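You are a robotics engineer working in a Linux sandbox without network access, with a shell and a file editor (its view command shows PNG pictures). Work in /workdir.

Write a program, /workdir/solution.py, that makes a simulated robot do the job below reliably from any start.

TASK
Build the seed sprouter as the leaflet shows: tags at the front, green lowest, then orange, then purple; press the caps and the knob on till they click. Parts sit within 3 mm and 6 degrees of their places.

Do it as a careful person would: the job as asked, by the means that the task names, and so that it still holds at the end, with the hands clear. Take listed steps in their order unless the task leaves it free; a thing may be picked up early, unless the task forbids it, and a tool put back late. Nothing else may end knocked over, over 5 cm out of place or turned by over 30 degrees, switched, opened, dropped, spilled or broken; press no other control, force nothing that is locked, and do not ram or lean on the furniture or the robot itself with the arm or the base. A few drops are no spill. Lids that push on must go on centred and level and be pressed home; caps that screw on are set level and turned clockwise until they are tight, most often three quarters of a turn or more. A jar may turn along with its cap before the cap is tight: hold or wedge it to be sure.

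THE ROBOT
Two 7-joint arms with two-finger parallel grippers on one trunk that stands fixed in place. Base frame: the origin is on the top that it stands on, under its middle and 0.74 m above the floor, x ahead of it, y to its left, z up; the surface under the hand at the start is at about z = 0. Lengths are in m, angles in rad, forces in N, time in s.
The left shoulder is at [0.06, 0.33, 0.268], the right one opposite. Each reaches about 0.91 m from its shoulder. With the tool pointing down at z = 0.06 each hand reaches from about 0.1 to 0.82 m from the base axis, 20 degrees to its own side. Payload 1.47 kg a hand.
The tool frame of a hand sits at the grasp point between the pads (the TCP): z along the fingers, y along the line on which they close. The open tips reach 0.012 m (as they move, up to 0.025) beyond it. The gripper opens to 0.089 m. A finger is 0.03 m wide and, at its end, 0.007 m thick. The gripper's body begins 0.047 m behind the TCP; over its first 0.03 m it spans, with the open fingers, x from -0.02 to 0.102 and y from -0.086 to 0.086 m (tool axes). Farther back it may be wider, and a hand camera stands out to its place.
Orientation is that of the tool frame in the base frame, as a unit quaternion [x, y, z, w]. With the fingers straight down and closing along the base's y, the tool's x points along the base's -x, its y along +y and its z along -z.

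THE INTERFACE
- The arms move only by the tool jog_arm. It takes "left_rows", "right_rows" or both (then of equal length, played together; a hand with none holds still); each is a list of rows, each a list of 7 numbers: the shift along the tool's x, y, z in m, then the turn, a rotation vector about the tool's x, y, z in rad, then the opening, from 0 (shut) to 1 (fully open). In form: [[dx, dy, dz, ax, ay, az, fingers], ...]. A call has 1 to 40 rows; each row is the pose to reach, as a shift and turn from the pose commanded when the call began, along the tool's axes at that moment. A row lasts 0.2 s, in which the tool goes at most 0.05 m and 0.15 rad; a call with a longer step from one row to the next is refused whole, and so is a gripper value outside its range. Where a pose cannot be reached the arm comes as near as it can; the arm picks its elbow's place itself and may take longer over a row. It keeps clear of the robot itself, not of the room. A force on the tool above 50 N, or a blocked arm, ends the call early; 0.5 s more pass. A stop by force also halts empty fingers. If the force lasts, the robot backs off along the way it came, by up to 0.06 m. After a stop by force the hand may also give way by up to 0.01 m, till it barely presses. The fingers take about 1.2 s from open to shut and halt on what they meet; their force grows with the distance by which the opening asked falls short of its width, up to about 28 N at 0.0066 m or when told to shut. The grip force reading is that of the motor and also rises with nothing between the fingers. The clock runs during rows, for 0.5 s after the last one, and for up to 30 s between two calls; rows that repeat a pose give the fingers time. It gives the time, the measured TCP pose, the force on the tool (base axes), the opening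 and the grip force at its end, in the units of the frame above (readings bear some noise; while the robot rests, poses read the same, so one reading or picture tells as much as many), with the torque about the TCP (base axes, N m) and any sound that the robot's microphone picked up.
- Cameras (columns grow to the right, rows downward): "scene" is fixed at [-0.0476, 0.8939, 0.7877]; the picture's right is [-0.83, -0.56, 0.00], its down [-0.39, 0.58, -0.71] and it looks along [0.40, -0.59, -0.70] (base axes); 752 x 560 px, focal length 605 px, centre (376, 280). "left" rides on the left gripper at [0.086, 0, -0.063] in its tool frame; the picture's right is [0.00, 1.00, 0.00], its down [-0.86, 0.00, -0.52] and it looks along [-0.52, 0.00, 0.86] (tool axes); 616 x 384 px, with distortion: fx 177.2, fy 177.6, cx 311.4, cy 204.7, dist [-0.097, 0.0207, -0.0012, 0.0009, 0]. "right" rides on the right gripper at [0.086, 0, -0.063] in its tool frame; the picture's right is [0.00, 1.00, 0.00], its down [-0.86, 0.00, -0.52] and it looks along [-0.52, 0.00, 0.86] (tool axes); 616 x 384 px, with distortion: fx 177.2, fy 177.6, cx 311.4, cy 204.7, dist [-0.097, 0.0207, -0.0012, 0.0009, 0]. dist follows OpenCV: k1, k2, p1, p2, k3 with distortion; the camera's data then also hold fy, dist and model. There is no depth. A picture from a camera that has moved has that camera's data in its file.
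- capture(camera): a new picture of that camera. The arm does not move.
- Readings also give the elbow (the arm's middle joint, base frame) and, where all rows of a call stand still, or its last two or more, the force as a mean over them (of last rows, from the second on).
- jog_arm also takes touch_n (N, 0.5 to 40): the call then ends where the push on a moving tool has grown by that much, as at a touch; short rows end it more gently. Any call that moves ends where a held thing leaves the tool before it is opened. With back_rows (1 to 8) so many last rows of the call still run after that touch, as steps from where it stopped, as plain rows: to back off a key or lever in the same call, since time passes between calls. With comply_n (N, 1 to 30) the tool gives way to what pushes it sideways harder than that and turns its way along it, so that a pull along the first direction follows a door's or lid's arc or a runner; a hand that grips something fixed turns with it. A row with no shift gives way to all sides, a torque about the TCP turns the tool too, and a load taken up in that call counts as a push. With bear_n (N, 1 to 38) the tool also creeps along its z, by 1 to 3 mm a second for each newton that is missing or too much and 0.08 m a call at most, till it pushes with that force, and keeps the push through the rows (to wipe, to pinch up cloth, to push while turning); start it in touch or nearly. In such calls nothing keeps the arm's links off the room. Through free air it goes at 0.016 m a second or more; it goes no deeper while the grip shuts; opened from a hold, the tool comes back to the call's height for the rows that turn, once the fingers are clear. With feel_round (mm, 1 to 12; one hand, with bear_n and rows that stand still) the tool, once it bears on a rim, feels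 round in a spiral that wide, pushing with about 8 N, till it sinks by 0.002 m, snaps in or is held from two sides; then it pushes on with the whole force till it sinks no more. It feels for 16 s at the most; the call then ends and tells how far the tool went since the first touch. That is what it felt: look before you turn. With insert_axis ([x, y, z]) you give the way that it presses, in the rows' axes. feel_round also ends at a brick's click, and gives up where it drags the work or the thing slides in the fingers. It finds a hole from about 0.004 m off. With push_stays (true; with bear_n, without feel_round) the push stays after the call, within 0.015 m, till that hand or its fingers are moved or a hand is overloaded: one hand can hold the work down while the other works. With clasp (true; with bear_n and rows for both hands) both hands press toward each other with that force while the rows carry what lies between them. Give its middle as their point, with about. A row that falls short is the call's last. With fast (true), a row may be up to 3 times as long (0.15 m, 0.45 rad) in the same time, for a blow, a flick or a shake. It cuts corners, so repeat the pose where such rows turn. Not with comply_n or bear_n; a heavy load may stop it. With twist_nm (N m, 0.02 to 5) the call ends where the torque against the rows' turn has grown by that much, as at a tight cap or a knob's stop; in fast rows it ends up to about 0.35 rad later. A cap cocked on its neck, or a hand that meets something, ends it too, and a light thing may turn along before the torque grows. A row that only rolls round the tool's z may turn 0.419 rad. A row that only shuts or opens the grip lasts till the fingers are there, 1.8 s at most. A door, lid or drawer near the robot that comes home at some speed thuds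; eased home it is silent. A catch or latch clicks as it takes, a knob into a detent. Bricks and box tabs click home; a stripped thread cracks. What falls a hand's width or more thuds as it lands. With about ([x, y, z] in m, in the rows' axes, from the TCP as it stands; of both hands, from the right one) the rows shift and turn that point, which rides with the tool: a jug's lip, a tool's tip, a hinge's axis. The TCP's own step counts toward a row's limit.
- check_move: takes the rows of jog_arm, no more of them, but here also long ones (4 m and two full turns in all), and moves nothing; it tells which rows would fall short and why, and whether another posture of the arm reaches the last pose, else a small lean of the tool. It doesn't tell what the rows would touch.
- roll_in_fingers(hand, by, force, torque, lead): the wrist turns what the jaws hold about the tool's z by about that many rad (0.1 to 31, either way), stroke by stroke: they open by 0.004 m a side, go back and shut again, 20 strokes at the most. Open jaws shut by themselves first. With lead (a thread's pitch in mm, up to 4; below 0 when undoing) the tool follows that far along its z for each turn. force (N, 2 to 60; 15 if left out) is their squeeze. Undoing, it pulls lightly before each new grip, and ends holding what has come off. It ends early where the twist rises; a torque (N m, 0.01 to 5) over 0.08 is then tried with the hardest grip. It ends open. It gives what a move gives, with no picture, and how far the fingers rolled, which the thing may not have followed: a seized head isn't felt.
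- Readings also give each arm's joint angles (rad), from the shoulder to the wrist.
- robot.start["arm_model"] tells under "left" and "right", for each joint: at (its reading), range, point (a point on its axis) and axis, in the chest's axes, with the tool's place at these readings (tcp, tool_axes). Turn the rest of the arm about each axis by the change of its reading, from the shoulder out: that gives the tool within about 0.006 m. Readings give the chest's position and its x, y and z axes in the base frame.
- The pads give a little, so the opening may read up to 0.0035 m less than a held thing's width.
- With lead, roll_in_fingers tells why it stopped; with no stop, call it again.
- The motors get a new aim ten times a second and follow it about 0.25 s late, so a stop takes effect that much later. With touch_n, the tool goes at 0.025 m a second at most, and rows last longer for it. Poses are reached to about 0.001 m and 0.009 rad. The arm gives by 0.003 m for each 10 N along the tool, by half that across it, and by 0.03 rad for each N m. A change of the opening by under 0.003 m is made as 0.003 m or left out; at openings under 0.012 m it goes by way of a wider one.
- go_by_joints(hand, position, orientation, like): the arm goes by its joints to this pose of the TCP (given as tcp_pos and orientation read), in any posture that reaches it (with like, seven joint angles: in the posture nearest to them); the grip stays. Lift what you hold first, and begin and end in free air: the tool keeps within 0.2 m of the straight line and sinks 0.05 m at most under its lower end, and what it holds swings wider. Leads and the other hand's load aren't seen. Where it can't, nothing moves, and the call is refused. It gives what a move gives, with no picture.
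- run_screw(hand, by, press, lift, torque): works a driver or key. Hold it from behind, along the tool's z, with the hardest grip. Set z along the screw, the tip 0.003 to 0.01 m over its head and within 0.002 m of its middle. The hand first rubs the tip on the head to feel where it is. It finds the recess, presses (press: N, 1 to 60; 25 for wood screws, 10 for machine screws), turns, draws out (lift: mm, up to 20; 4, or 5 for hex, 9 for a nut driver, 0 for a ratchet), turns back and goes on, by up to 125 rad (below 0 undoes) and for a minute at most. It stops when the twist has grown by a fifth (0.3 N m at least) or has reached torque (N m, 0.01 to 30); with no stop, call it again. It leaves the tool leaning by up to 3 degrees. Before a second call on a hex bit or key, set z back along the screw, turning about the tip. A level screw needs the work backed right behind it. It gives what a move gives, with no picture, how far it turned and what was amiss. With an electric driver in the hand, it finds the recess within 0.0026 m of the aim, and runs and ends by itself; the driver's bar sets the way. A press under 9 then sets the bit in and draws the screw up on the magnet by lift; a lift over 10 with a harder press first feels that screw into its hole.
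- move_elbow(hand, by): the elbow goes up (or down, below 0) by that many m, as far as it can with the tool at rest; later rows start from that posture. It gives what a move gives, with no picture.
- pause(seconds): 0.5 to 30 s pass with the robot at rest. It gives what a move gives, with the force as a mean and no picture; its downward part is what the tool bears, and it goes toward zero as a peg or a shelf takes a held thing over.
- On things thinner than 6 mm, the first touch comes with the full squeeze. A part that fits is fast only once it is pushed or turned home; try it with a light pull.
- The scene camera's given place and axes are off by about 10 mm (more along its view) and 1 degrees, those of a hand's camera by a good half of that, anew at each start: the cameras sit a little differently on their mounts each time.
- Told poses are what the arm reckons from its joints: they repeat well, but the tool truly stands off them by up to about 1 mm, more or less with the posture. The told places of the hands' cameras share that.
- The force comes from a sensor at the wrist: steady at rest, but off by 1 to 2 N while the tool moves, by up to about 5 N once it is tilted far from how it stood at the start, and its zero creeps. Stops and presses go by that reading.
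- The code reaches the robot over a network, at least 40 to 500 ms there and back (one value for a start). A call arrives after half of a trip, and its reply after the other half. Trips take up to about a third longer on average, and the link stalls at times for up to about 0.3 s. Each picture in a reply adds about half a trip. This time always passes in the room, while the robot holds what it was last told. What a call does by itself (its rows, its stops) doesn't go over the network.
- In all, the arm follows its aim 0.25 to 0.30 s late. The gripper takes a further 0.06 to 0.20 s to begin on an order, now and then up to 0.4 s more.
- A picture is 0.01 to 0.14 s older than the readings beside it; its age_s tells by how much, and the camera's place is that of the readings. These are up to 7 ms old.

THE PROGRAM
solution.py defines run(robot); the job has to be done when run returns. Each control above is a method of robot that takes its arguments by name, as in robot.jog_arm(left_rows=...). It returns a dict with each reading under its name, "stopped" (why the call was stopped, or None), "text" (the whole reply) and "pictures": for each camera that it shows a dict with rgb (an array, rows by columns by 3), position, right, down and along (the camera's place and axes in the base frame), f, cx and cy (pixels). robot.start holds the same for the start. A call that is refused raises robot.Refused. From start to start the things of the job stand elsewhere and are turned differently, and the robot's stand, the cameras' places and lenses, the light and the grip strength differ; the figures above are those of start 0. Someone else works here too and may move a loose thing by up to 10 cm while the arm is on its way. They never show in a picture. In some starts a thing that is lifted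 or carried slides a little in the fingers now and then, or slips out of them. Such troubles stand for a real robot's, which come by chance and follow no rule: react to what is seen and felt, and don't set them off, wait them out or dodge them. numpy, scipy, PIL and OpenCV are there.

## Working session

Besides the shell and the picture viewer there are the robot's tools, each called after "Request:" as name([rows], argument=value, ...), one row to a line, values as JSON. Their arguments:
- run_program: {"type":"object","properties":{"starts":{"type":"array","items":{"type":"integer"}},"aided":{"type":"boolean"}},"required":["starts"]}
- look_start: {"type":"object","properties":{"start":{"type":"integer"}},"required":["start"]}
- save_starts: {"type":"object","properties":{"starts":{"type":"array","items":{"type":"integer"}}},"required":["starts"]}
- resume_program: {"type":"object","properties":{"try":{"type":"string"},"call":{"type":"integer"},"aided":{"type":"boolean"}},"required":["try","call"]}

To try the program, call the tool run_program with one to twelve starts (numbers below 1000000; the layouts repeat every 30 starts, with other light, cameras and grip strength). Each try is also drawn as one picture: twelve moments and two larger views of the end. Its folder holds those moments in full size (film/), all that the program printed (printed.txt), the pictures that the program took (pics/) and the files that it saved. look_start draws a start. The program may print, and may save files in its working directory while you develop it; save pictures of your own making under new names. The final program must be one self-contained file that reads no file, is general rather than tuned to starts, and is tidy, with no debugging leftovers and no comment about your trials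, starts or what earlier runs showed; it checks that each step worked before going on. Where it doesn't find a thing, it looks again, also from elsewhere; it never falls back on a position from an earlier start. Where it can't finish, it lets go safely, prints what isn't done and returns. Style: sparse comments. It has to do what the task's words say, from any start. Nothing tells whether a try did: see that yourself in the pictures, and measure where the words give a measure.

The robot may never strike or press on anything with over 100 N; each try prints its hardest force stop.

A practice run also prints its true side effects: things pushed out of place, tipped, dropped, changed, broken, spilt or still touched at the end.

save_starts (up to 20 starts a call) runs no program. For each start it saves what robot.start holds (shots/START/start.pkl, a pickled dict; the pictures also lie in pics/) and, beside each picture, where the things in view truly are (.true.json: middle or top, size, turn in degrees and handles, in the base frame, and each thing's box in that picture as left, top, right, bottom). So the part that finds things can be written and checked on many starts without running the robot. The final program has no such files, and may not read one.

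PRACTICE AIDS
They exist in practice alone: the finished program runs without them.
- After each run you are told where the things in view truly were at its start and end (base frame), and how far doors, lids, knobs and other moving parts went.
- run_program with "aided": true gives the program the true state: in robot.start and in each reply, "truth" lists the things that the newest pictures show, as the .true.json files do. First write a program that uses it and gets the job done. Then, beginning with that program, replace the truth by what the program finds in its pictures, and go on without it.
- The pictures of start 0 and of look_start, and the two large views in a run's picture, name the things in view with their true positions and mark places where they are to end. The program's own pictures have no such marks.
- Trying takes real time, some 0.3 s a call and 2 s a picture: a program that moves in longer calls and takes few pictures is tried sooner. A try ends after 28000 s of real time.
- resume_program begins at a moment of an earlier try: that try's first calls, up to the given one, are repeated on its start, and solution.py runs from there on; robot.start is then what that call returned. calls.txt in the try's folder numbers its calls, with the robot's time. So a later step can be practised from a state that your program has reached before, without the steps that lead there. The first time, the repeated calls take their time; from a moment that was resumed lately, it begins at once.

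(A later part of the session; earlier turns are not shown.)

```bash
cd /workdir && cat src/00_geom.py src/10_models.py; sed -n 1,42p src/20_vision.py; sed -n 108,270p src/20_vision.py
```

```text
"""Builds the three-storey seed sprouter. Poses are 4 x 4 matrices in the base frame."""
from collections import namedtuple
from contextlib import suppress
from functools import lru_cache
from itertools import product

import cv2
import numpy as np
from scipy.spatial.transform import Rotation

MM = 0.001
PI = np.pi
DEG = PI / 180
EX, EY, EZ = np.eye(3)
inv = np.linalg.inv
norm = np.linalg.norm


def wrap(angle, period=2 * PI):
    return (angle + period / 2) % period - period / 2


def shift(x=0.0, y=0.0, z=0.0):
    T = np.eye(4)
    T[:3, 3] = x, y, z
    return T


def turn(vector):
    T = np.eye(4)
    T[:3, :3] = cv2.Rodrigues(np.asarray(vector, float))[0]
    return T


def turn_about(point, vector):
    return shift(*point) @ turn(vector) @ shift(*-point)


def twist(v):
    return shift(*v[:3]) @ turn(v[3:6])


def untwist(T):
    return np.r_[T[:3, 3], Rotation.from_matrix(T[:3, :3]).as_rotvec()]


def flat(x, y, z, yaw):
    return shift(x, y, z) @ turn(EZ * yaw)


def yaw_of(T):
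    return np.arctan2(T[1, 0], T[0, 0])


def apply(T, points):
    return np.asarray(points) @ T[:3, :3].T + T[:3, 3]


def raised(T, height):
    return shift(z=height) @ T


def gap(A, B):
    v = untwist(inv(A) @ B)
    return norm(v[:3]), norm(v[3:])


def box(x0, x1, y0, y1, z0, z1):
    """Corners of a box whose bounds are given in mm."""
    return np.array([[x, y, z] for x in (x0, x1) for y in (y0, y1) for z in (z0, z1)]) * MM


def slab(half, z0, z1):
    return box(-half, half, -half, half, z0, z1)


def cylinder(radius, z0, z1, x=0.0, y=0.0):
    a = np.arange(32) * PI / 16
    return np.vstack([np.c_[x + radius * np.cos(a), y + radius * np.sin(a), np.full(32, z)]
                      for z in (z0, z1)]) * MM


# Colour changes met when crossing an edge from outside to inside.
PALE = np.array([-0.3, 0.3, 1.0])
MINT = np.array([-1.0, 0.8, 0.4])
GREEN = np.array([-1.0, 1.0, 0.0])
RED = np.array([0.5, -1.0, 0.0])
PURPLE = np.array([0.0, -1.0, 1.0])
ORANGE = np.array([0.8, 0.0, -1.2])
DARK = np.full(3, -1 / 3)


def dots(xs, ys, zs):
    return np.array([[x, y, z] for x in xs for y in ys for z in zs]) * MM


def quartered(points):
    return [apply(turn(EZ * k * PI / 2), points) for k in range(4)]


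def squares(halves, z):
    return np.vstack([side for h in halves
                      for side in quartered(dots(np.linspace(-h, h, h // 3 + 2)[1:], [h], [z]))])


def circles(radii, z, x=0.0, y=0.0):
    return np.vstack([cylinder(r, z, z, x, y)[:32:2] for r in radii])


class Kind:
    """Shape of a part; the origin is under its middle and its front faces -y.

    solids are boxes that fill it. bodies are convex pieces seen by their silhouette and marks
    flat figures on upward faces. paint tells which colour is seen where. front is the feature
    that shows which way it faces: its colour, points on it, points beside it and its normal.
    blank is where a plate lacks its colour. folds is the symmetry about z.
    """

    def __init__(self, name, solids, bodies=(), paint=(), marks=(), front=None, blank=None,
                 folds=1):
        self.name, self.bodies, self.marks = name, list(bodies), list(marks)
        self.paint, self.front, self.blank, self.folds = list(paint), front, blank, folds
        self.middles = np.array([s.mean(0) for s in solids])
        self.halves = np.array([np.ptp(s, axis=0) / 2 for s in solids])
        self.corners = np.vstack(solids)
        self.height = self.corners[:, 2].max()
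        self.radius = norm(self.corners[:, :2], axis=1).max()
        self.points = np.vstack([
            dots(*[np.linspace(a, b, int((b - a) / 20) + 2) for a, b in zip(s[0] / MM, s[-1] / MM)])
            for s in solids])


def walls(inner, outer, z0, z1):
    return [wall for a, b in ((inner, outer), (-outer, -inner))
            for wall in (box(a, b, -outer, outer, z0, z1), box(-outer, outer, a, b, z0, z1))]


def plate_kind(name, half, height, colour, contrast, blank):
    plate = box(-half, half, -1.5, 1.5, 0, height)
    paint = [(colour, dots(range(2 - half, half - 1, 3), [0], [height - 3]))]
    return Kind(name, [plate], [(plate, contrast)], paint, blank=blank, folds=2)


def round_kind(name, radius, height, colour, contrast):
    body = np.vstack([cylinder(radius, 1, height - 1), cylinder(radius - 1, 0, height)])
    paint = [(colour, cylinder(radius * 0.6, 3, height - 3)[::4])]
    return Kind(name, [slab(radius, 0, height)], [(body, contrast)], paint, folds=24)


BASIN = Kind("basin", [slab(72, 0, 10), *walls(55, 64, 10, 46)],
             [(slab(64, 10, 46), GREEN), (slab(71.7, 1, 9.5), GREEN)],
             [("teal", squares([48, 55, 62], 28)), ("wood", squares([75, 81, 87], 28))],
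             front=("pale", dots(range(-30, 31, 6), [-64], [20, 32]),
                    dots([-50, -43, 43, 50], [-64], [20, 32]), 0.5 * EZ - EY))
HOLDER = box(-20.5, 20.5, -83, -73.2, 8, 21)
TRAY = Kind("tray",
            [slab(53, 0, 4), *walls(55, 58, 6, 42), HOLDER,
             box(-20.5, 20.5, -75, -56, 8, 11), box(22, 30, 22, 30, 6, 21)],
            [(np.vstack([slab(58, 6, 42), slab(53, 0, 0)]), MINT), (HOLDER, PALE)],
            [("pale", squares([30, 46, 51, 56], 8)), ("pale", squares([46, 51, 56], 40)),
             ("wood", squares([63, 68, 73], 24))],
            marks=[(box(-17.4, 17.4, -79.8, -76.2, 21, 21), DARK)],
            front=("pale", dots(range(-18, 19, 6), [-81.4, -74.7], [21]),
                   dots([-34, -28, 28, 34], [-81.4, -74.7], [21]), EZ))
SIEVE = Kind("sieve", [slab(51, 0, 6), box(-1.5, 1.5, -49, 49, 6, 28)], [(slab(51, 4.5, 6), PALE)],
             [("white", squares([15, 35, 42, 48], 6)), ("wood", squares([55, 60, 65], 6))],
             marks=[(cylinder(8.5, 6, 6, 26, 26), DARK)],
             front=("wood", circles([2, 4], 4, 26, 26), circles([13], 6, 26, 26), EZ))
LID = Kind("lid", [slab(58, 0, 10), slab(5, 10, 25)], [(slab(58, 6, 10), GREEN)],
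           [("green", squares([15, 30, 48, 54], 9)), ("wood", squares([62, 67, 72], 9))],
           marks=[(bar, DARK) for y in (37, 43)
                  for bar in quartered(box(-20, 20, y - 1, y + 1, 10.2, 10.2))], folds=4)
DIVIDER = plate_kind("divider", 49, 22, "green", GREEN, dots([-1, 0, 1], [0], range(2, 9)))
TAGS = [plate_kind(colour + " tag", 17, 26, colour, contrast,
                   dots(range(-12, 13), [0], range(16, 22)))
        for colour, contrast in (("green", GREEN), ("orange", ORANGE), ("purple", PURPLE))]
CAP = round_kind("cap", 7.3, 24, "red", RED)
KNOB = round_kind("knob", 12, 24, "white", PALE)
ROUND = CAP, KNOB
PLATES = DIVIDER, *TAGS
LARGE = TRAY, SIEVE, LID
SLOTS = (40, -40, 0)
# The rack's solid goes on into the table, so that depth in it counts from its top.
RACK = Kind("rack", [box(-113, 63.5, -55, 55, -13, 13)],
            paint=[("wood", dots(range(-110, 61, 10), [-60, -20, 20, 60], [19]))])
SPROUTER = Kind("sprouter", [box(-60, 60, -83, 60, 0, 165)])
LEAN = turn(-EX * 30 * DEG)
LEAFLET = Kind("leaflet", [box(-212, 212, 15 * k, 175, 26 * k, 26 * k + 28) for k in range(10)],
               [(apply(LEAN, box(-210, 210, 0, 0, 3, 297)), PALE)],
               [("white", apply(LEAN, dots(range(-204, 205, 8), [0], [10, 60]))),
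                ("wood", dots(range(-204, 205, 8), [-8, -16], [0])),
                ("wood", dots([-222, -232, 222, 232], range(0, 50, 8), [0]))])


class Thing:
    """A part in the room; base is the thing that carries it, or itself."""

    def __init__(self, kind, pose, fallen=False):
        self.kind, self.pose, self.base = kind, pose, self
        self.fallen, self.astray, self.checked = fallen, False, False
        self.failed, self.guesses, self.setbacks = [], [], 0

    @property
    def middle(self):
        return apply(self.pose, EZ * self.kind.height / 2)


class Boxes:
    """The solids of some things, for distance and line-of-sight queries."""

    def __init__(self, things):
        frames = [inv(t.pose @ shift(*m)) for t in things for m in t.kind.middles]
        self.frames = np.array(frames).reshape(-1, 4, 4)
        self.halves = np.array([h for t in things for h in t.kind.halves]).reshape(-1, 1, 3)

    def local(self, points):
        return points @ self.frames[:, :3, :3].transpose(0, 2, 1) + self.frames[:, None, :3, 3]

    def distance(self, points):
        d = abs(self.local(points)) - self.halves
        return (norm(np.maximum(d, 0), axis=2) + np.minimum(d.max(2), 0)).min(0, initial=1.0)

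    def floor(self, points):
        """Height of the highest broad solid under or over each point."""
        over = (abs(self.local(points)) < self.halves + 2 * MM)[..., :2].all(2)
        tops = inv(self.frames)[:, 2, 3:] + self.halves[..., 2]
        return (tops * over * (self.halves[..., :2].min(2) > 0.03)).max(0, initial=0.0)

    def hide(self, eye, points, grow):
        start = self.local(eye[None])
        way = self.local(points) - start + 1e-12
        halves = np.maximum(self.halves + grow, 1e-5)
        a, b = (-halves - start) / way, (halves - start) / way
        enter, leave = np.minimum(a, b).max(2), np.maximum(a, b).min(2)
        return ((enter < leave) & (leave > 0) & (enter < 1)).any(0)


ON_TABLE = np.array([0.02, 0.02, 1e-6, 1e-6, 1e-6, 0.2])
EDGE_ON = np.array([2e-5, 0.02, 1e-6, 1e-6, 1e-6, 0.2])
AT_REST = np.array([0.02, 0.02, 1e-6, 1e-6, 1e-6, 0.003])
ANY_WAY = np.array([0.02, 0.02, 0.02, 0.2, 0.2, 0.2])
UNSEEN = 0.35
MOUNT_ERROR = np.array([0.006, 0.006, 0.008, 0.012, 0.012, 0.012])


def ramp(x, zero, one):
    return np.clip((x - zero) / (one - zero), 0, 1)


def colour_maps(image):
    red, green, blue = np.log(image + 8).transpose(2, 0, 1)
    g, b, tint = green - red, blue - red, green - blue
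    wood = ramp(g, -0.12, -0.22) * ramp(g, -0.75, -0.6) * ramp(tint, 0.1, 0.22)
    light = image.max(2) / np.median(np.append(image[..., 0][wood > 0.9], 170))
    plain = ramp(g, -0.22, -0.12) * ramp(g, 0.2, 0.1) * ramp(b, -0.55, -0.38)
    orange = ramp(tint, 0.4, 0.6) * ramp(image @ ORANGE / np.exp(0.35 * red), 11, 14.5)
    maps = {"wood": wood,
            "pale": ramp(g, -0.25, -0.15) * ramp(g, 0.25, 0.15) * ramp(light, 0.35, 0.65),
            "white": plain * ramp(light, 0.85, 1.1),
            "green": ramp(g, -0.15, 0.02) * ramp(tint, 0.3, 0.45),
            "teal": ramp(g, -0.02, 0.08) * ramp(tint, 0.6, 0.45) * ramp(light, 1.05, 0.85),
            "red": ramp(g, -0.7, -0.9) * ramp(b, -0.75, -1.0),
            "purple": ramp(g, -0.3, -0.45) * ramp(tint, 0.1, -0.15),
            "orange": cv2.morphologyEx(orange, cv2.MORPH_CLOSE, np.ones((7, 7)))}
    return {name: np.float32(values) for name, values in maps.items()}


def sample(image, uv, method=cv2.INTER_LINEAR):
    return cv2.remap(image, np.float32(uv), None, method)


def lever(frame, points, gradient):
    """How a measure with this gradient changes when the points move by a twist in frame."""
    g = gradient @ frame[:3, :3]
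    return np.c_[g, np.cross(apply(inv(frame), points), g)]


    def edges(self, thing, own, others, radius):
        """The thing's edge points in view: gradient and offset (px) to the picture's edges."""
        eye = self.eye
        close = radius <= 3 and norm(thing.middle - eye) < 0.25
        pieces = []
        for figures, depth in ((thing.kind.bodies, 2), (thing.kind.marks * int(close), 1)):
            for corners, contrast in figures:
                points, ways = self.outline(apply(thing.pose, corners))
                keep = ~own.hide(eye, eye + (points - eye) * depth, -0.6 * MM)
                pieces.append(np.c_[points, ways, np.tile(contrast, (len(points), 1))][keep])
        pieces = np.vstack(pieces + [np.zeros((0, 9))])
        if len(pieces):
            free = sample(self.free, self.project(pieces[None, :, :3]))[0] > 0.99
            pieces = pieces[free & ~others.hide(eye, pieces[:, :3], MM)]
        if not len(pieces):
            return None
        points, ways, contrast = np.hsplit(pieces, 3)
        uv = self.project(points)
        outward = (self.project(points + 1e-3 * ways) - uv)[:, ::-1] * [1, -1]
        outward /= norm(outward, axis=1, keepdims=True) + 1e-12
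        steps = np.arange(-radius - 1, radius + 1.01, 0.25)
        across = uv[:, None] + steps[:, None] * outward[:, None]
        profile = sample(self.image, across, cv2.INTER_CUBIC)
        rise = np.einsum("nsc,nc->ns", profile[:, :-4] - profile[:, 4:], contrast)
        before, at, after, steps = rise[:, :-2], rise[:, 1:-1], rise[:, 2:], steps[3:-3]
        peak = (at >= np.maximum(before, after)) & (at > 6)
        merit = peak * at * np.exp(-0.5 * (steps / radius) ** 2)
        best = np.arange(len(points)), merit.argmax(1)
        bend = np.minimum(before - 2 * at + after, -1e-6)[best]
        offset = steps[best[1]] + 0.125 * (before - after)[best] / bend
        gradient = np.transpose([((self.project(points + 1e-5 * e) - uv) * outward).sum(1) / 1e-5
                                 for e in np.eye(3)])
        return points, gradient, np.where(merit[best] > 0, offset, 1e3)


def move_group(group, T):
    for thing in group:
        thing.pose = T @ thing.pose


def adjust(groups, shots, scene, radii, freedom=ON_TABLE, frame=None, arms=()):
    """Fit rigid groups of things, and the camera mounts of arms, to the edges in the shots.

    Returns the share of each group's visible outline that lies on an edge.
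    """
    sigma = np.concatenate([freedom] * len(groups) + [MOUNT_ERROR] * len(arms))
    total = np.concatenate([np.zeros(6 * len(groups))] + [arm.mount for arm in arms])
    for radius in radii:
        frames = [shift(*g[0].middle) if frame is None else frame for g in groups]
        rows = [np.zeros((0, len(sigma) + 2))]
        for k, thing in [(k, thing) for k, group in enumerate(groups) for thing in group]:
            others = Boxes([t for t in {*scene, *groups[k]} if t is not thing])
            own = Boxes([t for t in groups[k] if len(t.kind.bodies + t.kind.marks) > 1])
            for shot in shots:
                found = shot.edges(thing, own, others, radius)
                if not found:
                    continue
                points, gradient, offset = found
                block = np.zeros((len(points), len(sigma) // 6, 6))
                block[:, k] = lever(frames[k], points, gradient)
                if shot.arm in arms:
                    mount = len(groups) + arms.index(shot.arm)
                    block[:, mount] = -lever(shot.pose, points, gradient)
                rows.append(np.c_[block.reshape(len(points), -1), offset, np.full(len(points), k)])
        rows = np.vstack(rows)
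        J, offset, owner = rows[:, :-2], rows[:, -2], rows[:, -1]
        step = np.zeros(len(sigma))
        for scale in radius * np.array([0.8, 0.5, 0.35, 0.25, 0.25]):
            weight = (offset < 100) / (1 + ((J @ step - offset) / scale) ** 2)
            step = np.linalg.solve(J.T * weight @ J + np.diag(sigma ** -2.0),
                                   J.T @ (weight * offset) - total / sigma ** 2)
        total += step
        for group, F, v in zip(groups, frames, step.reshape(-1, 6)):
            move_group(group, F @ twist(v) @ inv(F))
        for arm, v in zip(arms, step.reshape(-1, 6)[len(groups):]):
            arm.mount = arm.mount + v
    agrees = abs(J @ step - offset) < 1.0
    return [agrees[owner == k].sum() / ((owner == k).sum() + 2) for k in range(len(groups))]


def blend(shots, weights, colour, points):
    maps = [1 - s.colours[colour[4:]] if colour.startswith("not ") else s.colours[colour]
            for s in shots]
    values = [sample(m, shot.project(points)) for m, shot in zip(maps, shots)]
    return (np.einsum("s...,s...", weights, values) + 1e-3 * UNSEEN) / (np.sum(weights, 0) + 1e-3)


def steepness(shot, points, facing=EZ):
    way = shot.eye - points
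    cosine = np.maximum(way @ facing / norm(way, axis=-1), 0)
    return sample(shot.free, shot.project(points)) * cosine ** 6


def coverage(shots, boxes, colour, points, facing=EZ):
    """How much of these points is seen in that colour."""
    weights = [steepness(s, points[None], facing) * ~boxes.hide(s.eye, points, -0.6 * MM)
               for s in shots]
    return blend(shots, weights, colour, points[None]).mean()


def paint_of(group):
    """Colours and where they are to be seen; small parts stand out against what they lie on."""
    first = group[0]
    # From afar, the orange tag cannot be told from the rack's wood.
    group = [t for t in group if t.kind is not TAGS[1]] if first.kind is RACK else [first]
    paint = [(colour, apply(t.pose, points)) for t in group for colour, points in t.kind.paint]
    if len(paint) == 1 and first.kind is not RACK:
        colour, points = paint[0]
        around = first.middle + dots(range(-60, 61, 3), range(-60, 61, 3), [0])
        around = around[abs(Boxes(group).distance(around) - 5 * MM) < 3 * MM]
        paint += [(colour, 2 * first.middle - points),
                  ("not " + colour if first.fallen else "wood", around)]
    return [(colour, np.vstack([p for c, p in paint if c == colour])) for colour in dict(paint)]


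class Chart:
    """Shots laid over the table and the supports on it and blended, steep views counting most."""

    def __init__(self, shots, boxes, middle, reach, cell, supports=()):
        self.shots, self.cell, self.layers = shots, cell, {}
        xs, ys = (np.arange(m - r, m + r, cell) for m, r in zip(middle, reach))
        self.grid = np.stack(np.meshgrid(xs, ys, [0.0], indexing="ij"), -1)[:, :, 0]
        self.grid[..., 2] = Boxes(supports).floor(self.grid.reshape(-1, 3)).reshape(len(xs), -1)
        coarse = self.grid[2::4, 2::4] + 0.01 * EZ
        self.open = [cv2.resize(np.float32(~boxes.hide(s.eye, coarse.reshape(-1, 3), 0))
                                .reshape(coarse.shape[:2]), (len(ys), len(xs))) for s in shots]

    def layer(self, colour, z):
        if (colour, z) not in self.layers:
            points = self.grid + z * EZ
            weights = [steepness(s, points) * seen for s, seen in zip(self.shots, self.open)]
            self.layers[colour, z] = np.float32(blend(self.shots, weights, colour, points))
        return self.layers[colour, z]

    def match(self, colour, points):
        n = int(abs(points[:, :2]).max() / self.cell) + 1
        cells, levels = np.int32(np.round(points[:, :2] / self.cell)) + n, points[:, 2].round(2)
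        score = 0
        for level in np.unique(levels):
            kernel = np.zeros((2 * n + 1, 2 * n + 1), np.float32)
            np.add.at(kernel, tuple(cells[levels == level].T), 1 / len(points))
            layer = self.layer(colour, points[levels == level, 2].mean().round(3))
            score = score + cv2.filter2D(layer, -1, kernel, borderType=cv2.BORDER_CONSTANT)
        return score

    def peaks(self, group, count):
        """The level moves that bring a group onto the places which look most like it."""
        home, paint = shift(*-group[0].middle[:2]), paint_of(group)
        step, span = {CAP: (30, 180), KNOB: (45, 180), RACK: (4, 360), LEAFLET: (4, 360),
                      **dict.fromkeys(PLATES, (6, 180))}.get(group[0].kind, (6, 90))
        turns = [turn(EZ * yaw * DEG) @ home for yaw in range(0, span, step)]
        scores = np.prod([[self.match(c, apply(T, p)) for T in turns] for c, p in paint], 0)
        best, found = scores.max(0), []
        for _ in range(count):
            i, j = np.unravel_index(best.argmax(), best.shape)
            if best[i, j] > 0.05:
                found.append(shift(*self.grid[i, j]) @ turns[scores[:, i, j].argmax()])
            best[norm(self.grid - self.grid[i, j], axis=2) < max(group[0].kind.radius, 0.018)] = 0
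        return found
```

```bash
cd /workdir && cat src/30_arm.py src/40_motion.py; cat tcast.py thold.py dev_log.py
```

```text
UPPER_ARM = np.array([0.0525, 0, 0.293])
FOREARM = np.array([-0.0775, 0, 0.3425])
WRIST_TO_TCP = np.array([-0.076, 0, 0.2468])
HALF_TURN = np.diag([-1.0, -1.0, 1.0])
LOWEST = np.array([-2.6, -1.9, -1.6, 0.55, -1.9, 0.12, -2.95])
HIGHEST = np.array([2.6, 1.9, 1.6, 3.05, 1.9, 2.6, 2.95])
DOWN = turn(EX * PI)
TIP = 0.025
FULL_OPENING = 0.0888
POLE = Thing(Kind("pole", [box(-150, 52, -52, 52, 0, 70), box(-150, 72, -32, 32, 60, 103),
                           box(-150, 20, -30, 30, 103, 900)]), np.eye(4))


class Trouble(Exception):
    """A step did not go as planned."""


class Blocked(Trouble):
    """An arm cannot get to where it should."""


class Lost(Trouble):
    """A thing cannot be found."""


def about_z(a):
    c, s, o = np.cos(a), np.sin(a), np.zeros_like(a)
    return np.stack([c, -s, o, s, c, o, o, o, o + 1], -1).reshape(np.shape(a) + (3, 3))


def about_y(a):
    c, s, o = np.cos(a), np.sin(a), np.zeros_like(a)
    return np.stack([c, o, s, o, o + 1, o, -s, o, c], -1).reshape(np.shape(a) + (3, 3))


@lru_cache(64)
def hand_balls(opening):
    """Spheres (x, y, z, radius) that fill the gripper, in the tool frame."""
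    w = opening / MM / 2
    half = [(x, w + 3.5, z, 3.5) for x in (-11.5, -4, 4, 11.5) for z in (21.5, 15, 9)]
    half += [(x, w + 6, z, 6) for x in (-9, 0, 9) for z in (3, -5, -13)]
    half += [(x, w + 9, -22, 10) for x in (-8, 8)]
    half += [(0, 22 + w, -38, 16), (0, 40 + 0.65 * w, -56, 18)]
    half += [(x, 26, z, 25) for x in (-15, 15) for z in (-74, -110, -145)]
    half += [(-48, 14, z, 16) for z in (-110, -132)]
    balls = half + [(x, -y, z, r) for x, y, z, r in half] + [(60, 0, -98, 12), (88, 0, -72, 20)]
    return np.array(balls) * MM


def moved(T, balls):
    return np.c_[apply(T, balls[:, :3]), balls[:, 3]]


def ball_gap(A, B):
    return (norm(A[:, None, :3] - B[None, :, :3], axis=2) - A[:, None, 3] - B[None, :, 3]).min()


def path(stops, step, swing=0.13):
    """Poses from the first stop through the others, at most that far apart."""
    poses = []
    for A, B in zip(stops, stops[1:]):
        v = untwist(inv(A) @ B)
        n = int(max(norm(v[:3]) / step, norm(v[3:]) / swing)) + 1
        poses += [A @ twist(v * k / n) for k in range(1, n + 1)]
    return poses


def backed(T, distance):
    """A tool pose drawn back as nearly upward as the gap between its fingers allows."""
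    up = EZ - T[:3, 1] * T[2, 1]
    return shift(*up * distance / norm(up)) @ T


class Arm:
    def __init__(self, robot, side):
        self.robot, self.side = robot, side
        model = robot.start["arm_model"][side]
        self.shoulder = np.add(robot.start["chest position"], model["point"][0])
        self.outward = np.sign(self.shoulder[1])
        self.signs = np.where(np.arange(7) % 2, 1, np.sign(model["axis"][0][2]))
        self.column = np.array([[*self.shoulder[:2], z, 0.062] for z in np.arange(0, 0.3, 0.04)])
        self.stand = np.vstack([self.column, [*self.shoulder, 0.115]])
        self.mount, self.clicked = np.zeros(6), False
        self.held = self.hold = self.first_hold = None
        self.read(robot.start)
        self.aim, self.opening = self.pose, self.width

    def read(self, reply):
        self.q = np.array(reply[self.side + "_joint angles"])
        self.pose = self.forward(self.q)[0]
        self.pose[:3, 3] = reply[self.side + "_tcp_pos"]
        self.width = reply[self.side + "_gripper_width"]
        self.force = np.array(reply[self.side + "_wrist_force"])
        if self.held:
            self.held.pose = self.pose @ self.hold

    def forward(self, q):
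        """The tool pose, and spheres around the links from the shoulder out."""
        q = q * self.signs
        upper = about_z(q[0]) @ about_y(q[1]) @ about_z(q[2])
        fore = upper @ about_y(q[3])
        hand = fore @ about_z(q[4]) @ about_y(q[5])
        elbow = self.shoulder + upper @ UPPER_ARM
        wrist = elbow + fore @ FOREARM
        T = shift(*(wrist + hand @ WRIST_TO_TCP))
        T[:3, :3] = hand @ about_z(q[6]) @ HALF_TURN
        balls = [[*(self.shoulder + upper[:, 2] * z), 0.085] for z in (0, 0.1, 0.2)]
        balls += [[*elbow, 0.115], [*(wrist - fore[:, 2] * 0.27), 0.09]]
        balls += [[*(wrist - fore[:, 2] * z), 0.075] for z in (0.18, 0.09, 0)]
        balls += [[*(T[:3, 3] - T[:3, 2] * z), 0.055] for z in (0.26, 0.19)]
        return T, np.array(balls)

    def posture(self, T):
        """The most relaxed joint angles for a tool pose and their cost, or None."""
        q7 = np.linspace(LOWEST[6], HIGHEST[6], 237)
        hand = T[:3, :3] @ HALF_TURN @ about_z(-q7)
        v = (self.shoulder - T[:3, 3]) @ hand + WRIST_TO_TCP
        a, b = norm(UPPER_ARM), norm(FOREARM)
        straight = np.arctan2(*UPPER_ARM[::2]) - np.arctan2(*FOREARM[::2])
        found = []
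        with np.errstate(invalid="ignore"):
            q4 = straight + np.arccos(((v * v).sum(1) - a * a - b * b) / (2 * a * b))
            u = -FOREARM - about_y(-q4) @ UPPER_ARM
            bend = np.arccos(u[:, 2] / np.hypot(v[:, 0], v[:, 2]))
            for way in (1, -1):
                q6 = wrap(np.arctan2(-v[:, 0], v[:, 2]) + way * bend)
                w = np.einsum("nij,nj->ni", about_y(q6), v)
                q5 = wrap(np.arctan2(0, u[:, 0]) - np.arctan2(w[:, 1], w[:, 0]))
                R = hand @ about_y(-q6) @ about_z(-q5) @ about_y(-q4)
                for s in (1, -1):
                    found.append(np.c_[np.arctan2(s * R[:, 1, 2], s * R[:, 0, 2]),
                                       s * np.arccos(R[:, 2, 2]),
                                       np.arctan2(s * R[:, 2, 1], -s * R[:, 2, 0]), q4, q5, q6, q7])
        Q = np.vstack(found)
        # With the upper arm upright, joints 1 and 3 share an axis.
        share = Q[:, 2] * (abs(Q[:, 1]) < 0.06)
        Q[:, 0], Q[:, 2] = wrap(Q[:, 0] + share), Q[:, 2] - share
        Q[:, 1] *= np.cos(share)
        Q = Q[((Q >= LOWEST) & (Q <= HIGHEST)).all(1)]
        if not len(Q):
            return None
        cost = (0.5 * Q[:, 2] ** 2 + 8 * (np.sin(Q[:, 1]) * np.sin(Q[:, 2])) ** 2
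                + 0.15 * Q[:, 4] ** 2 + 2 * np.maximum(abs(Q[:, 6]) - 2.2, 0) ** 2
                + 3 * np.maximum(1.1 - Q[:, 3], 0) ** 2 + 10 * np.maximum(Q[:, 3] - 2.8, 0) ** 2
                + 8 * np.maximum(0.45 - Q[:, 5], 0) ** 2)
        return Q[cost.argmin()] * self.signs, cost.min()

    @property
    def load(self):
        return apply(self.hold, self.held.kind.points) if self.held else None

    def hand(self, T, opening=None):
        return moved(T, hand_balls(max(self.width, self.opening) if opening is None else opening))

    def balls(self, q):
        T, links = self.forward(q)
        return np.vstack([links, self.hand(T)])

    def jog(self, poses, **options):
        """Play tool poses as rows, keeping track of the pose that is commanded."""
        for first in range(0, len(poses), 40):
            part = poses[first:first + 40]
            fingers = min(self.opening / FULL_OPENING, 1.0)
            rows = [untwist(inv(self.aim) @ T).tolist() + [float(fingers)] for T in part]
            try:
                reply = self.robot.jog_arm(**{self.side + "_rows": rows}, **options)
            except self.robot.Refused as refusal:
                raise Blocked("the %s arm fell behind" % self.side) from refusal
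            self.read(reply)
            self.clicked |= any(row.startswith("heard") and ("snap" in row or "click" in row)
                                for row in reply["text"].splitlines())
            if reply["stopped"]:
                way = path([self.aim, *part], 0.3 * MM, 0.01)
                self.aim = min(way, key=lambda T: np.dot(gap(T, self.pose), (1, 0.1)))
            else:
                self.aim = part[-1]
            error = untwist(inv(self.aim) @ self.pose)
            if norm(self.force) < 3 and not reply["stopped"]:
                astray = norm(error[:3]) > 1.5 * MM or norm(error[3:]) > 0.015
                self.aim = self.aim @ twist(error * (1 if astray else 0.2))
            if self.held and (self.width < 1.2 * MM or "left the tool" in reply["text"]):
                thing, self.held = self.held, None
                thing.astray = True
                raise Trouble("the %s left the fingers" % thing.kind.name)
            if reply["stopped"]:
                break
        return reply

    def follow(self, poses):
        reply = self.jog(poses)
        distance, angle = gap(self.pose, poses[-1])
        if reply["stopped"] or distance > 6 * MM or angle > 0.04:
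            self.aim = self.pose
            raise Blocked("the %s arm did not arrive (%s)" % (self.side, reply["stopped"]))

    def move(self, *stops, step=0.04):
        self.follow(path([self.aim, *stops], step))

    def feel(self, T, force, step=2 * MM):
        """Go slowly toward T until the push has grown by force."""
        return self.jog(path([self.aim, T], step), touch_n=force)

    def press(self, limit, travel):
        """Push down a little harder each time until something clicks, then ease off."""
        lowest, zero = self.aim[2, 3] - travel, self.force[2]
        for _ in range(20):
            if self.clicked or self.force[2] - zero > limit or self.pose[2, 3] < lowest:
                break
            if self.jog([raised(self.aim, -1.5 * MM)] * 2)["stopped"]:
                break
            self.note("press", self.force, (self.pose[2, 3] - lowest) / MM)
        self.jog([raised(self.aim, self.pose[2, 3] - self.aim[2, 3])])

    def grip(self, opening):
        self.opening = opening
        return self.jog([self.aim])


def tool_down(x, y, z, camera_side):
    return flat(x, y, z, camera_side) @ DOWN


class Room:
    """What stands on the table, and how the arms get around it."""

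    def __init__(self, robot):
        self.robot = robot
        self.arms = [Arm(robot, "left"), Arm(robot, "right")]
        self.things = []

    def other(self, arm):
        return self.arms[arm is self.arms[0]]

    def obstacles(self, *ignored, extra=()):
        skip = ignored + tuple(arm.held for arm in self.arms)
        return Boxes([t for t in self.things if t not in skip] + [POLE, *extra])

    def clearance(self, arm, q, boxes, T=None, opening=None, load=None):
        """Least room around an arm and its load, leaving out the other arm's moving links."""
        reached, links = arm.forward(q)
        T = reached if T is None else T
        load = np.zeros((0, 4)) if load is None else np.c_[apply(T, load), np.zeros(len(load))]
        balls = np.vstack([links[3:], arm.hand(T, opening), load])
        room = np.minimum(boxes.distance(balls[:, :3]), balls[:, 2]) - balls[:, 3]
        hand = np.vstack([arm.hand(T, FULL_OPENING), load])
        own = np.vstack([arm.column, links[:3] - [0, 0, 0, 0.025]])
        return min(room.min(), ball_gap(hand, own) - 0.017,
                   ball_gap(links[6:], arm.stand) + 0.02,
                   ball_gap(np.vstack([links[3:], hand]), self.other(arm).stand) - 0.017)

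    def escape(self, arm, T):
        """The way out from a column so near that only wide open fingers keep clear of it."""
        for owner in self.arms:
            if ball_gap(arm.hand(T, 0.03), owner.column) < 0.028:
                away = (T[:3, 3] - owner.shoulder) * [1, 1, 0]
                return shift(*0.025 * away / norm(away))
        return None

    def waypoints(self, arm, goal, limit):
        """Postures to pass after the start and before the goal, the plainest choices first."""
        def above(T, z, pull, swing):
            inward = np.r_[(arm.shoulder - T[:3, 3])[:2], 0]
            T = shift(*np.cross(inward, EZ) * swing / norm(inward)) @ raised(T, max(z - T[2, 3], 0))
            for share in np.linspace(pull, 1, 6):
                found = arm.posture(shift(*inward * (1 - 0.4 / norm(inward)) * share) @ T)
                if found and found[1] < limit:
                    return [found[0]]
            return []

        yield [], []
        for swing, pull, z in product((0, 0.1, -0.1), (0, 1), (0.14, 0.2, 0.26, 0.32, 0.38)):
            yield [above(T, z, pull, swing) if swing or pull or T[2, 3] < z else []
                   for T in (arm.pose, goal)]

    def route(self, arm, goal):
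        """Joint angles along a clear way to goal."""
        end = arm.posture(goal)
        if end is None:
            raise Blocked("the %s arm cannot reach that far" % arm.side)
        boxes, load = self.obstacles(), arm.load
        rooms = np.array([self.clearance(arm, q, boxes, load=load) for q in (arm.q, end[0])])
        ends = np.array([arm.pose[:3, 3], goal[:3, 3]])

        def clear(q, margin):
            away = norm(arm.forward(q)[0][:3, 3] - ends, axis=1)
            need = min(margin, *(rooms - 4 * MM + 4 * margin * away))
            return self.clearance(arm, q, boxes, load=load) >= need

        rolls, margins = (None, 0.5, 1, 0), [0.015] if arm.held else [0.03, 0.012]
        for roll_at, margin in [*product(rolls, margins), *product(rolls, [0.005])]:
            for first, last in self.waypoints(arm, goal, end[1] + 1.5):
                out, back, way = [arm.q] + first, last + [end[0]], []
                if roll_at is not None:
                    q = out[-1] + roll_at * (back[0] - out[-1])
                    out += [np.r_[q[:6], out[-1][6]], np.r_[q[:6], back[0][6]]]
                for a, b in zip(out + back, out[1:] + back):
                    length = gap(arm.forward(a)[0], arm.forward(b)[0])[0]
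                    n = int(max(abs(b - a).max() / 0.12, length / 0.03)) + 1
                    way += list(np.linspace(a, b, n + 1)[1:])
                if all(clear(q, margin) for q in way):
                    return way
        raise Blocked("no clear way for the %s arm" % arm.side)

    def make_way(self, arm, postures):
        """Swing the other arm aside if it stands near these postures of arm."""
        other = self.other(arm)
        swept = np.vstack([arm.balls(q) for q in postures])
        best, choice = ball_gap(swept, other.balls(other.q)[3:]), None
        for bearing in np.array([0, 25, 45, 65, 85]) * DEG * other.outward:
            if best > (0.09 if choice is None else 0.16):
                break
            x, y = other.shoulder[:2] + 0.38 * np.array([np.cos(bearing), np.sin(bearing)])
            roll = np.clip(other.q[6] * other.signs[6], -2, 2)
            T = tool_down(x, y, 0.34, bearing - roll)
            room = ball_gap(swept, other.balls(other.posture(T)[0])[3:])
            if room > best + 0.01:
                best, choice = room, T
        if choice is not None:
            self.drive(other, self.route(other, choice), choice)

    def drive(self, arm, way, goal):
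        stops = [arm.forward(q)[0] for q in way[:-1]] + [goal]
        arm.follow(path([arm.aim, *stops], 0.045, 0.14))
        if norm(arm.forward(arm.q)[1][3] - arm.forward(way[-1])[1][3]) > 0.06:
            with suppress(self.robot.Refused):
                arm.read(self.robot.go_by_joints(
                    hand=arm.side, position=goal[:3, 3].tolist(), like=way[-1].tolist(),
                    orientation=Rotation.from_matrix(goal[:3, :3]).as_quat().tolist()))
                arm.aim = arm.pose

    def travel(self, arm, goal, then=()):
        """Go to goal; then names tool poses that are to follow from there."""
        way = self.route(arm, goal)
        later = [found[0] for found in map(arm.posture, then) if found]
        self.make_way(arm, way[::-2] + later)
        self.drive(arm, way, goal)
from thold import *
np.set_printoptions(precision=2)
rows=[]
for r in allruns('032','035','037'):
    S=runlog(r);n=events(r,'study_basin')[0][0]
    W,_=state(at(S,n+5));m=at(S,n+5)['mounts']
    for side in ('left','right'):
        wood=[];white=[];w0=None
        for s in S[:10]:
            if s['side']!=side: continue
            sh=state(s,m)[1];L=np.log(cv2.GaussianBlur(np.float32(cv2.imread(s['f'])[:,:,::-1]),(0,0),.6)+8)
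            g,b=L[...,1]-L[...,0],L[...,2]-L[...,0]
            k=(g<-.2)&(g>-.9)&(g-b>.15)&(L[...,0]>4.3)
            wood.append(np.c_[g[k],b[k],np.exp(L[...,0][k])])
            for t in W.things:
                if t.kind is SIEVE:
                    P=apply(t.pose,SIEVE.paint[0][1]);ok=(steepness(sh,P[None])[0]>.02)&~Boxes(W.rest([t])).hide(sh.eye,P,0)
                    white.append(sample(np.dstack([g,b,np.exp(L[...,0])]),sh.project(P[None]))[0][ok])
        rows.append([int(r.split('start')[1]),*np.median(np.vstack(wood),0),*np.median(np.vstack(white),0),*np.median(wood[0],0),*np.std([np.median(w,0) for w in wood],0)])
R=np.array(rows);np.save('cast.npy',R)
print('mean',R.mean(0)[1:]);print('std',R.std(0)[1:]);print(R.min(0)[1:]);print(R.max(0)[1:])
print('wood-white',(R[:,1:3]-R[:,4:6]).mean(0),(R[:,1:3]-R[:,4:6]).std(0),'first',(R[:,7:9]-R[:,4:6]).std(0))
for k in (0,1):
    p=np.polyfit(R[:,1+k],R[:,4+k],1);print(p,(np.polyval(p,R[:,1+k])-R[:,4+k]).std())
for k in (4,5): o=np.argsort(R[:,k]);print(R[np.r_[o[:4],o[-3:]],:7])
from fake import *
np.set_printoptions(precision=1)
NM={'green tag':'mung','orange tag':'lentil','purple tag':'radish','sieve':'seed sieve','lid':'sprouter lid'}
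def true_of(s,t,r=.04):
    c=[x for x in s['truth'] or [] if NM.get(t.kind.name,t.kind.name) in x['name']]
    c=sorted([x for x in c if norm(x['centre']-mid(t))<r],key=lambda x:norm(x['centre']-mid(t)))
    return c[0] if c else None
def mid(t): return apply(t.pose,(t.kind.corners.min(0)+t.kind.corners.max(0))/2)
def first_holds(runs):
  for r in runs:
    prev=None
    for s in runlog(r):
        if s['held'] is not None and prev is None: yield r,s
        prev=s['held']
def allruns(*p): return sorted(d.split('/')[-1] for q in p for d in glob.glob('/workdir/runs/%s*'%q))
if __name__=='__main__':
  N=0;U=0
  for r,s in first_holds(allruns(*sys.argv[1:])):
    n,p,b=s['things'][s['held']];t=Thing(KINDS[n],p);x=true_of(s,t,.025);N+=1;U+=x is None
    if x:
        d=s['arms'][s['side']=='right'][1][:3,:3].T@(x['centre']-mid(t))*1e3
        if norm(d)>2.6 or x['tilt']>2: print(r,s['n'],n,d,x['tilt'])
  print(N,U)


import pickle,time,traceback
np.set_printoptions(precision=2,suppress=True,linewidth=170)
LOG=open('log.txt','w',buffering=1);STATE={'n':0,'clock':0,'truth':None,'shots':[]}
def note(*a): print('#%d t%.0f'%(STATE['n'],STATE['clock']),*[round(float(x),3) if isinstance(x,(float,np.floating)) else x for x in a],file=LOG)
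Builder.note=Arm.note=staticmethod(note)
class Spy:
    def __init__(s,r): s.r=r;s.start=r.start;s.Refused=r.Refused
    def __getattr__(s,name):
        def f(**k):
            try: r=getattr(s.r,name)(**k)
            except s.Refused as e: note('REFUSED',name,e);raise
            STATE['n']+=1;STATE['clock']=r.get('clock',STATE['clock'])
            if r.get('truth') and name=='capture': STATE['truth']=r['truth']
            if name!='capture':
                sd=k.get('hand') or ('left' if 'left_rows' in k else 'right')
                o={a:b for a,b in k.items() if 'rows' not in a and name=='jog_arm'}
                ex=[l for l in r['text'].split('\n') if l and not l.startswith(('left_','right_','chest','clock','left joints','right joints'))];ex=[l.replace('the force on the tool changed by as much as was asked','TOUCH').split('; the commanded')[0] for l in ex]
                if o or r['stopped'] or ex or name!='jog_arm':
                    note('   ',name,sd,o,'pos',np.array(r[sd+'_tcp_pos'])*1000,'F',r[sd+'_wrist_force'],'w',r[sd+'_gripper_width'],' / '.join(ex)[:330])
            return r
        return f
_shoot=Builder.shoot
def shoot(self,arm,reply=None):
    reply=reply or self.robot.capture(camera=arm.side)
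    sh=_shoot(self,arm,reply)
    pic=dict(reply['pictures'][arm.side]);pic['rgb']=None
    STATE['shots'].append(dict(n=STATE['n'],side=arm.side,pic=pic,arms=[(b.q,b.pose,b.width) for b in self.arms],mounts=[b.mount for b in self.arms],
        things=[(t.kind.name,t.pose,t.base.kind.name) for t in self.things],held=self.things.index(arm.held) if arm.held in self.things else None,truth=reply.get('truth'),table=getattr(self,'table',None)))
    return sh
Builder.shoot=shoot
def traced(name,show):
    f=getattr(Builder,name)
    def g(self,*a,**k):
        t=time.process_time();r=f(self,*a,**k);s=show(self,r,*a)
        if s is not None: note(name,*s,'(%.1fs)'%(time.process_time()-t))
        return r
    setattr(Builder,name,g)
traced('rate',lambda s,r,g,sh,*a:(g[0].kind.name,r,g[0].middle*1000) if a[1:] and len(sh)==1 else None)
traced('take_stock',lambda s,r,*a:([g[0].kind.name for g in r[0]],[b.mount*1000 for b in s.arms]))
traced('study_basin',lambda s,r,*a:([b.mount*1000 for b in s.arms],))
traced('face',lambda s,r,t,sh,*a:(t.kind.name,r,len(sh)) if t in s.things and (t.kind is BASIN or not r or len(sh)>1) else None)
traced('overlook',lambda s,r,*a:a)
NM={'green tag':'mung','orange tag':'lentil','purple tag':'radish','sieve':'seed sieve','lid':'sprouter lid'}
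def true_of(t):
    m=apply(t.pose,(t.kind.corners.min(0)+t.kind.corners.max(0))/2)
    c=sorted([x for x in STATE['truth'] or [] if NM.get(t.kind.name,t.kind.name) in x['name']],key=lambda x:norm(x['centre']-m))
    return ((m*1000).round(),'tilt %.0f'%(np.arccos(np.clip(t.pose[2,2],-1,1))/DEG))+(('err',((m-c[0]['centre'])*1000).round(),'true tilt',c[0]['tilt']) if c else ())
traced('find_part',lambda s,r,t:true_of(t))
traced('plan',lambda s,r,*a:())
_run=run
def run(robot):
    try: _run(Spy(robot))
    except Exception: note(traceback.format_exc());print('CRASH')
    note('end');pickle.dump(STATE['shots'],open('shots.pkl','wb'))
```

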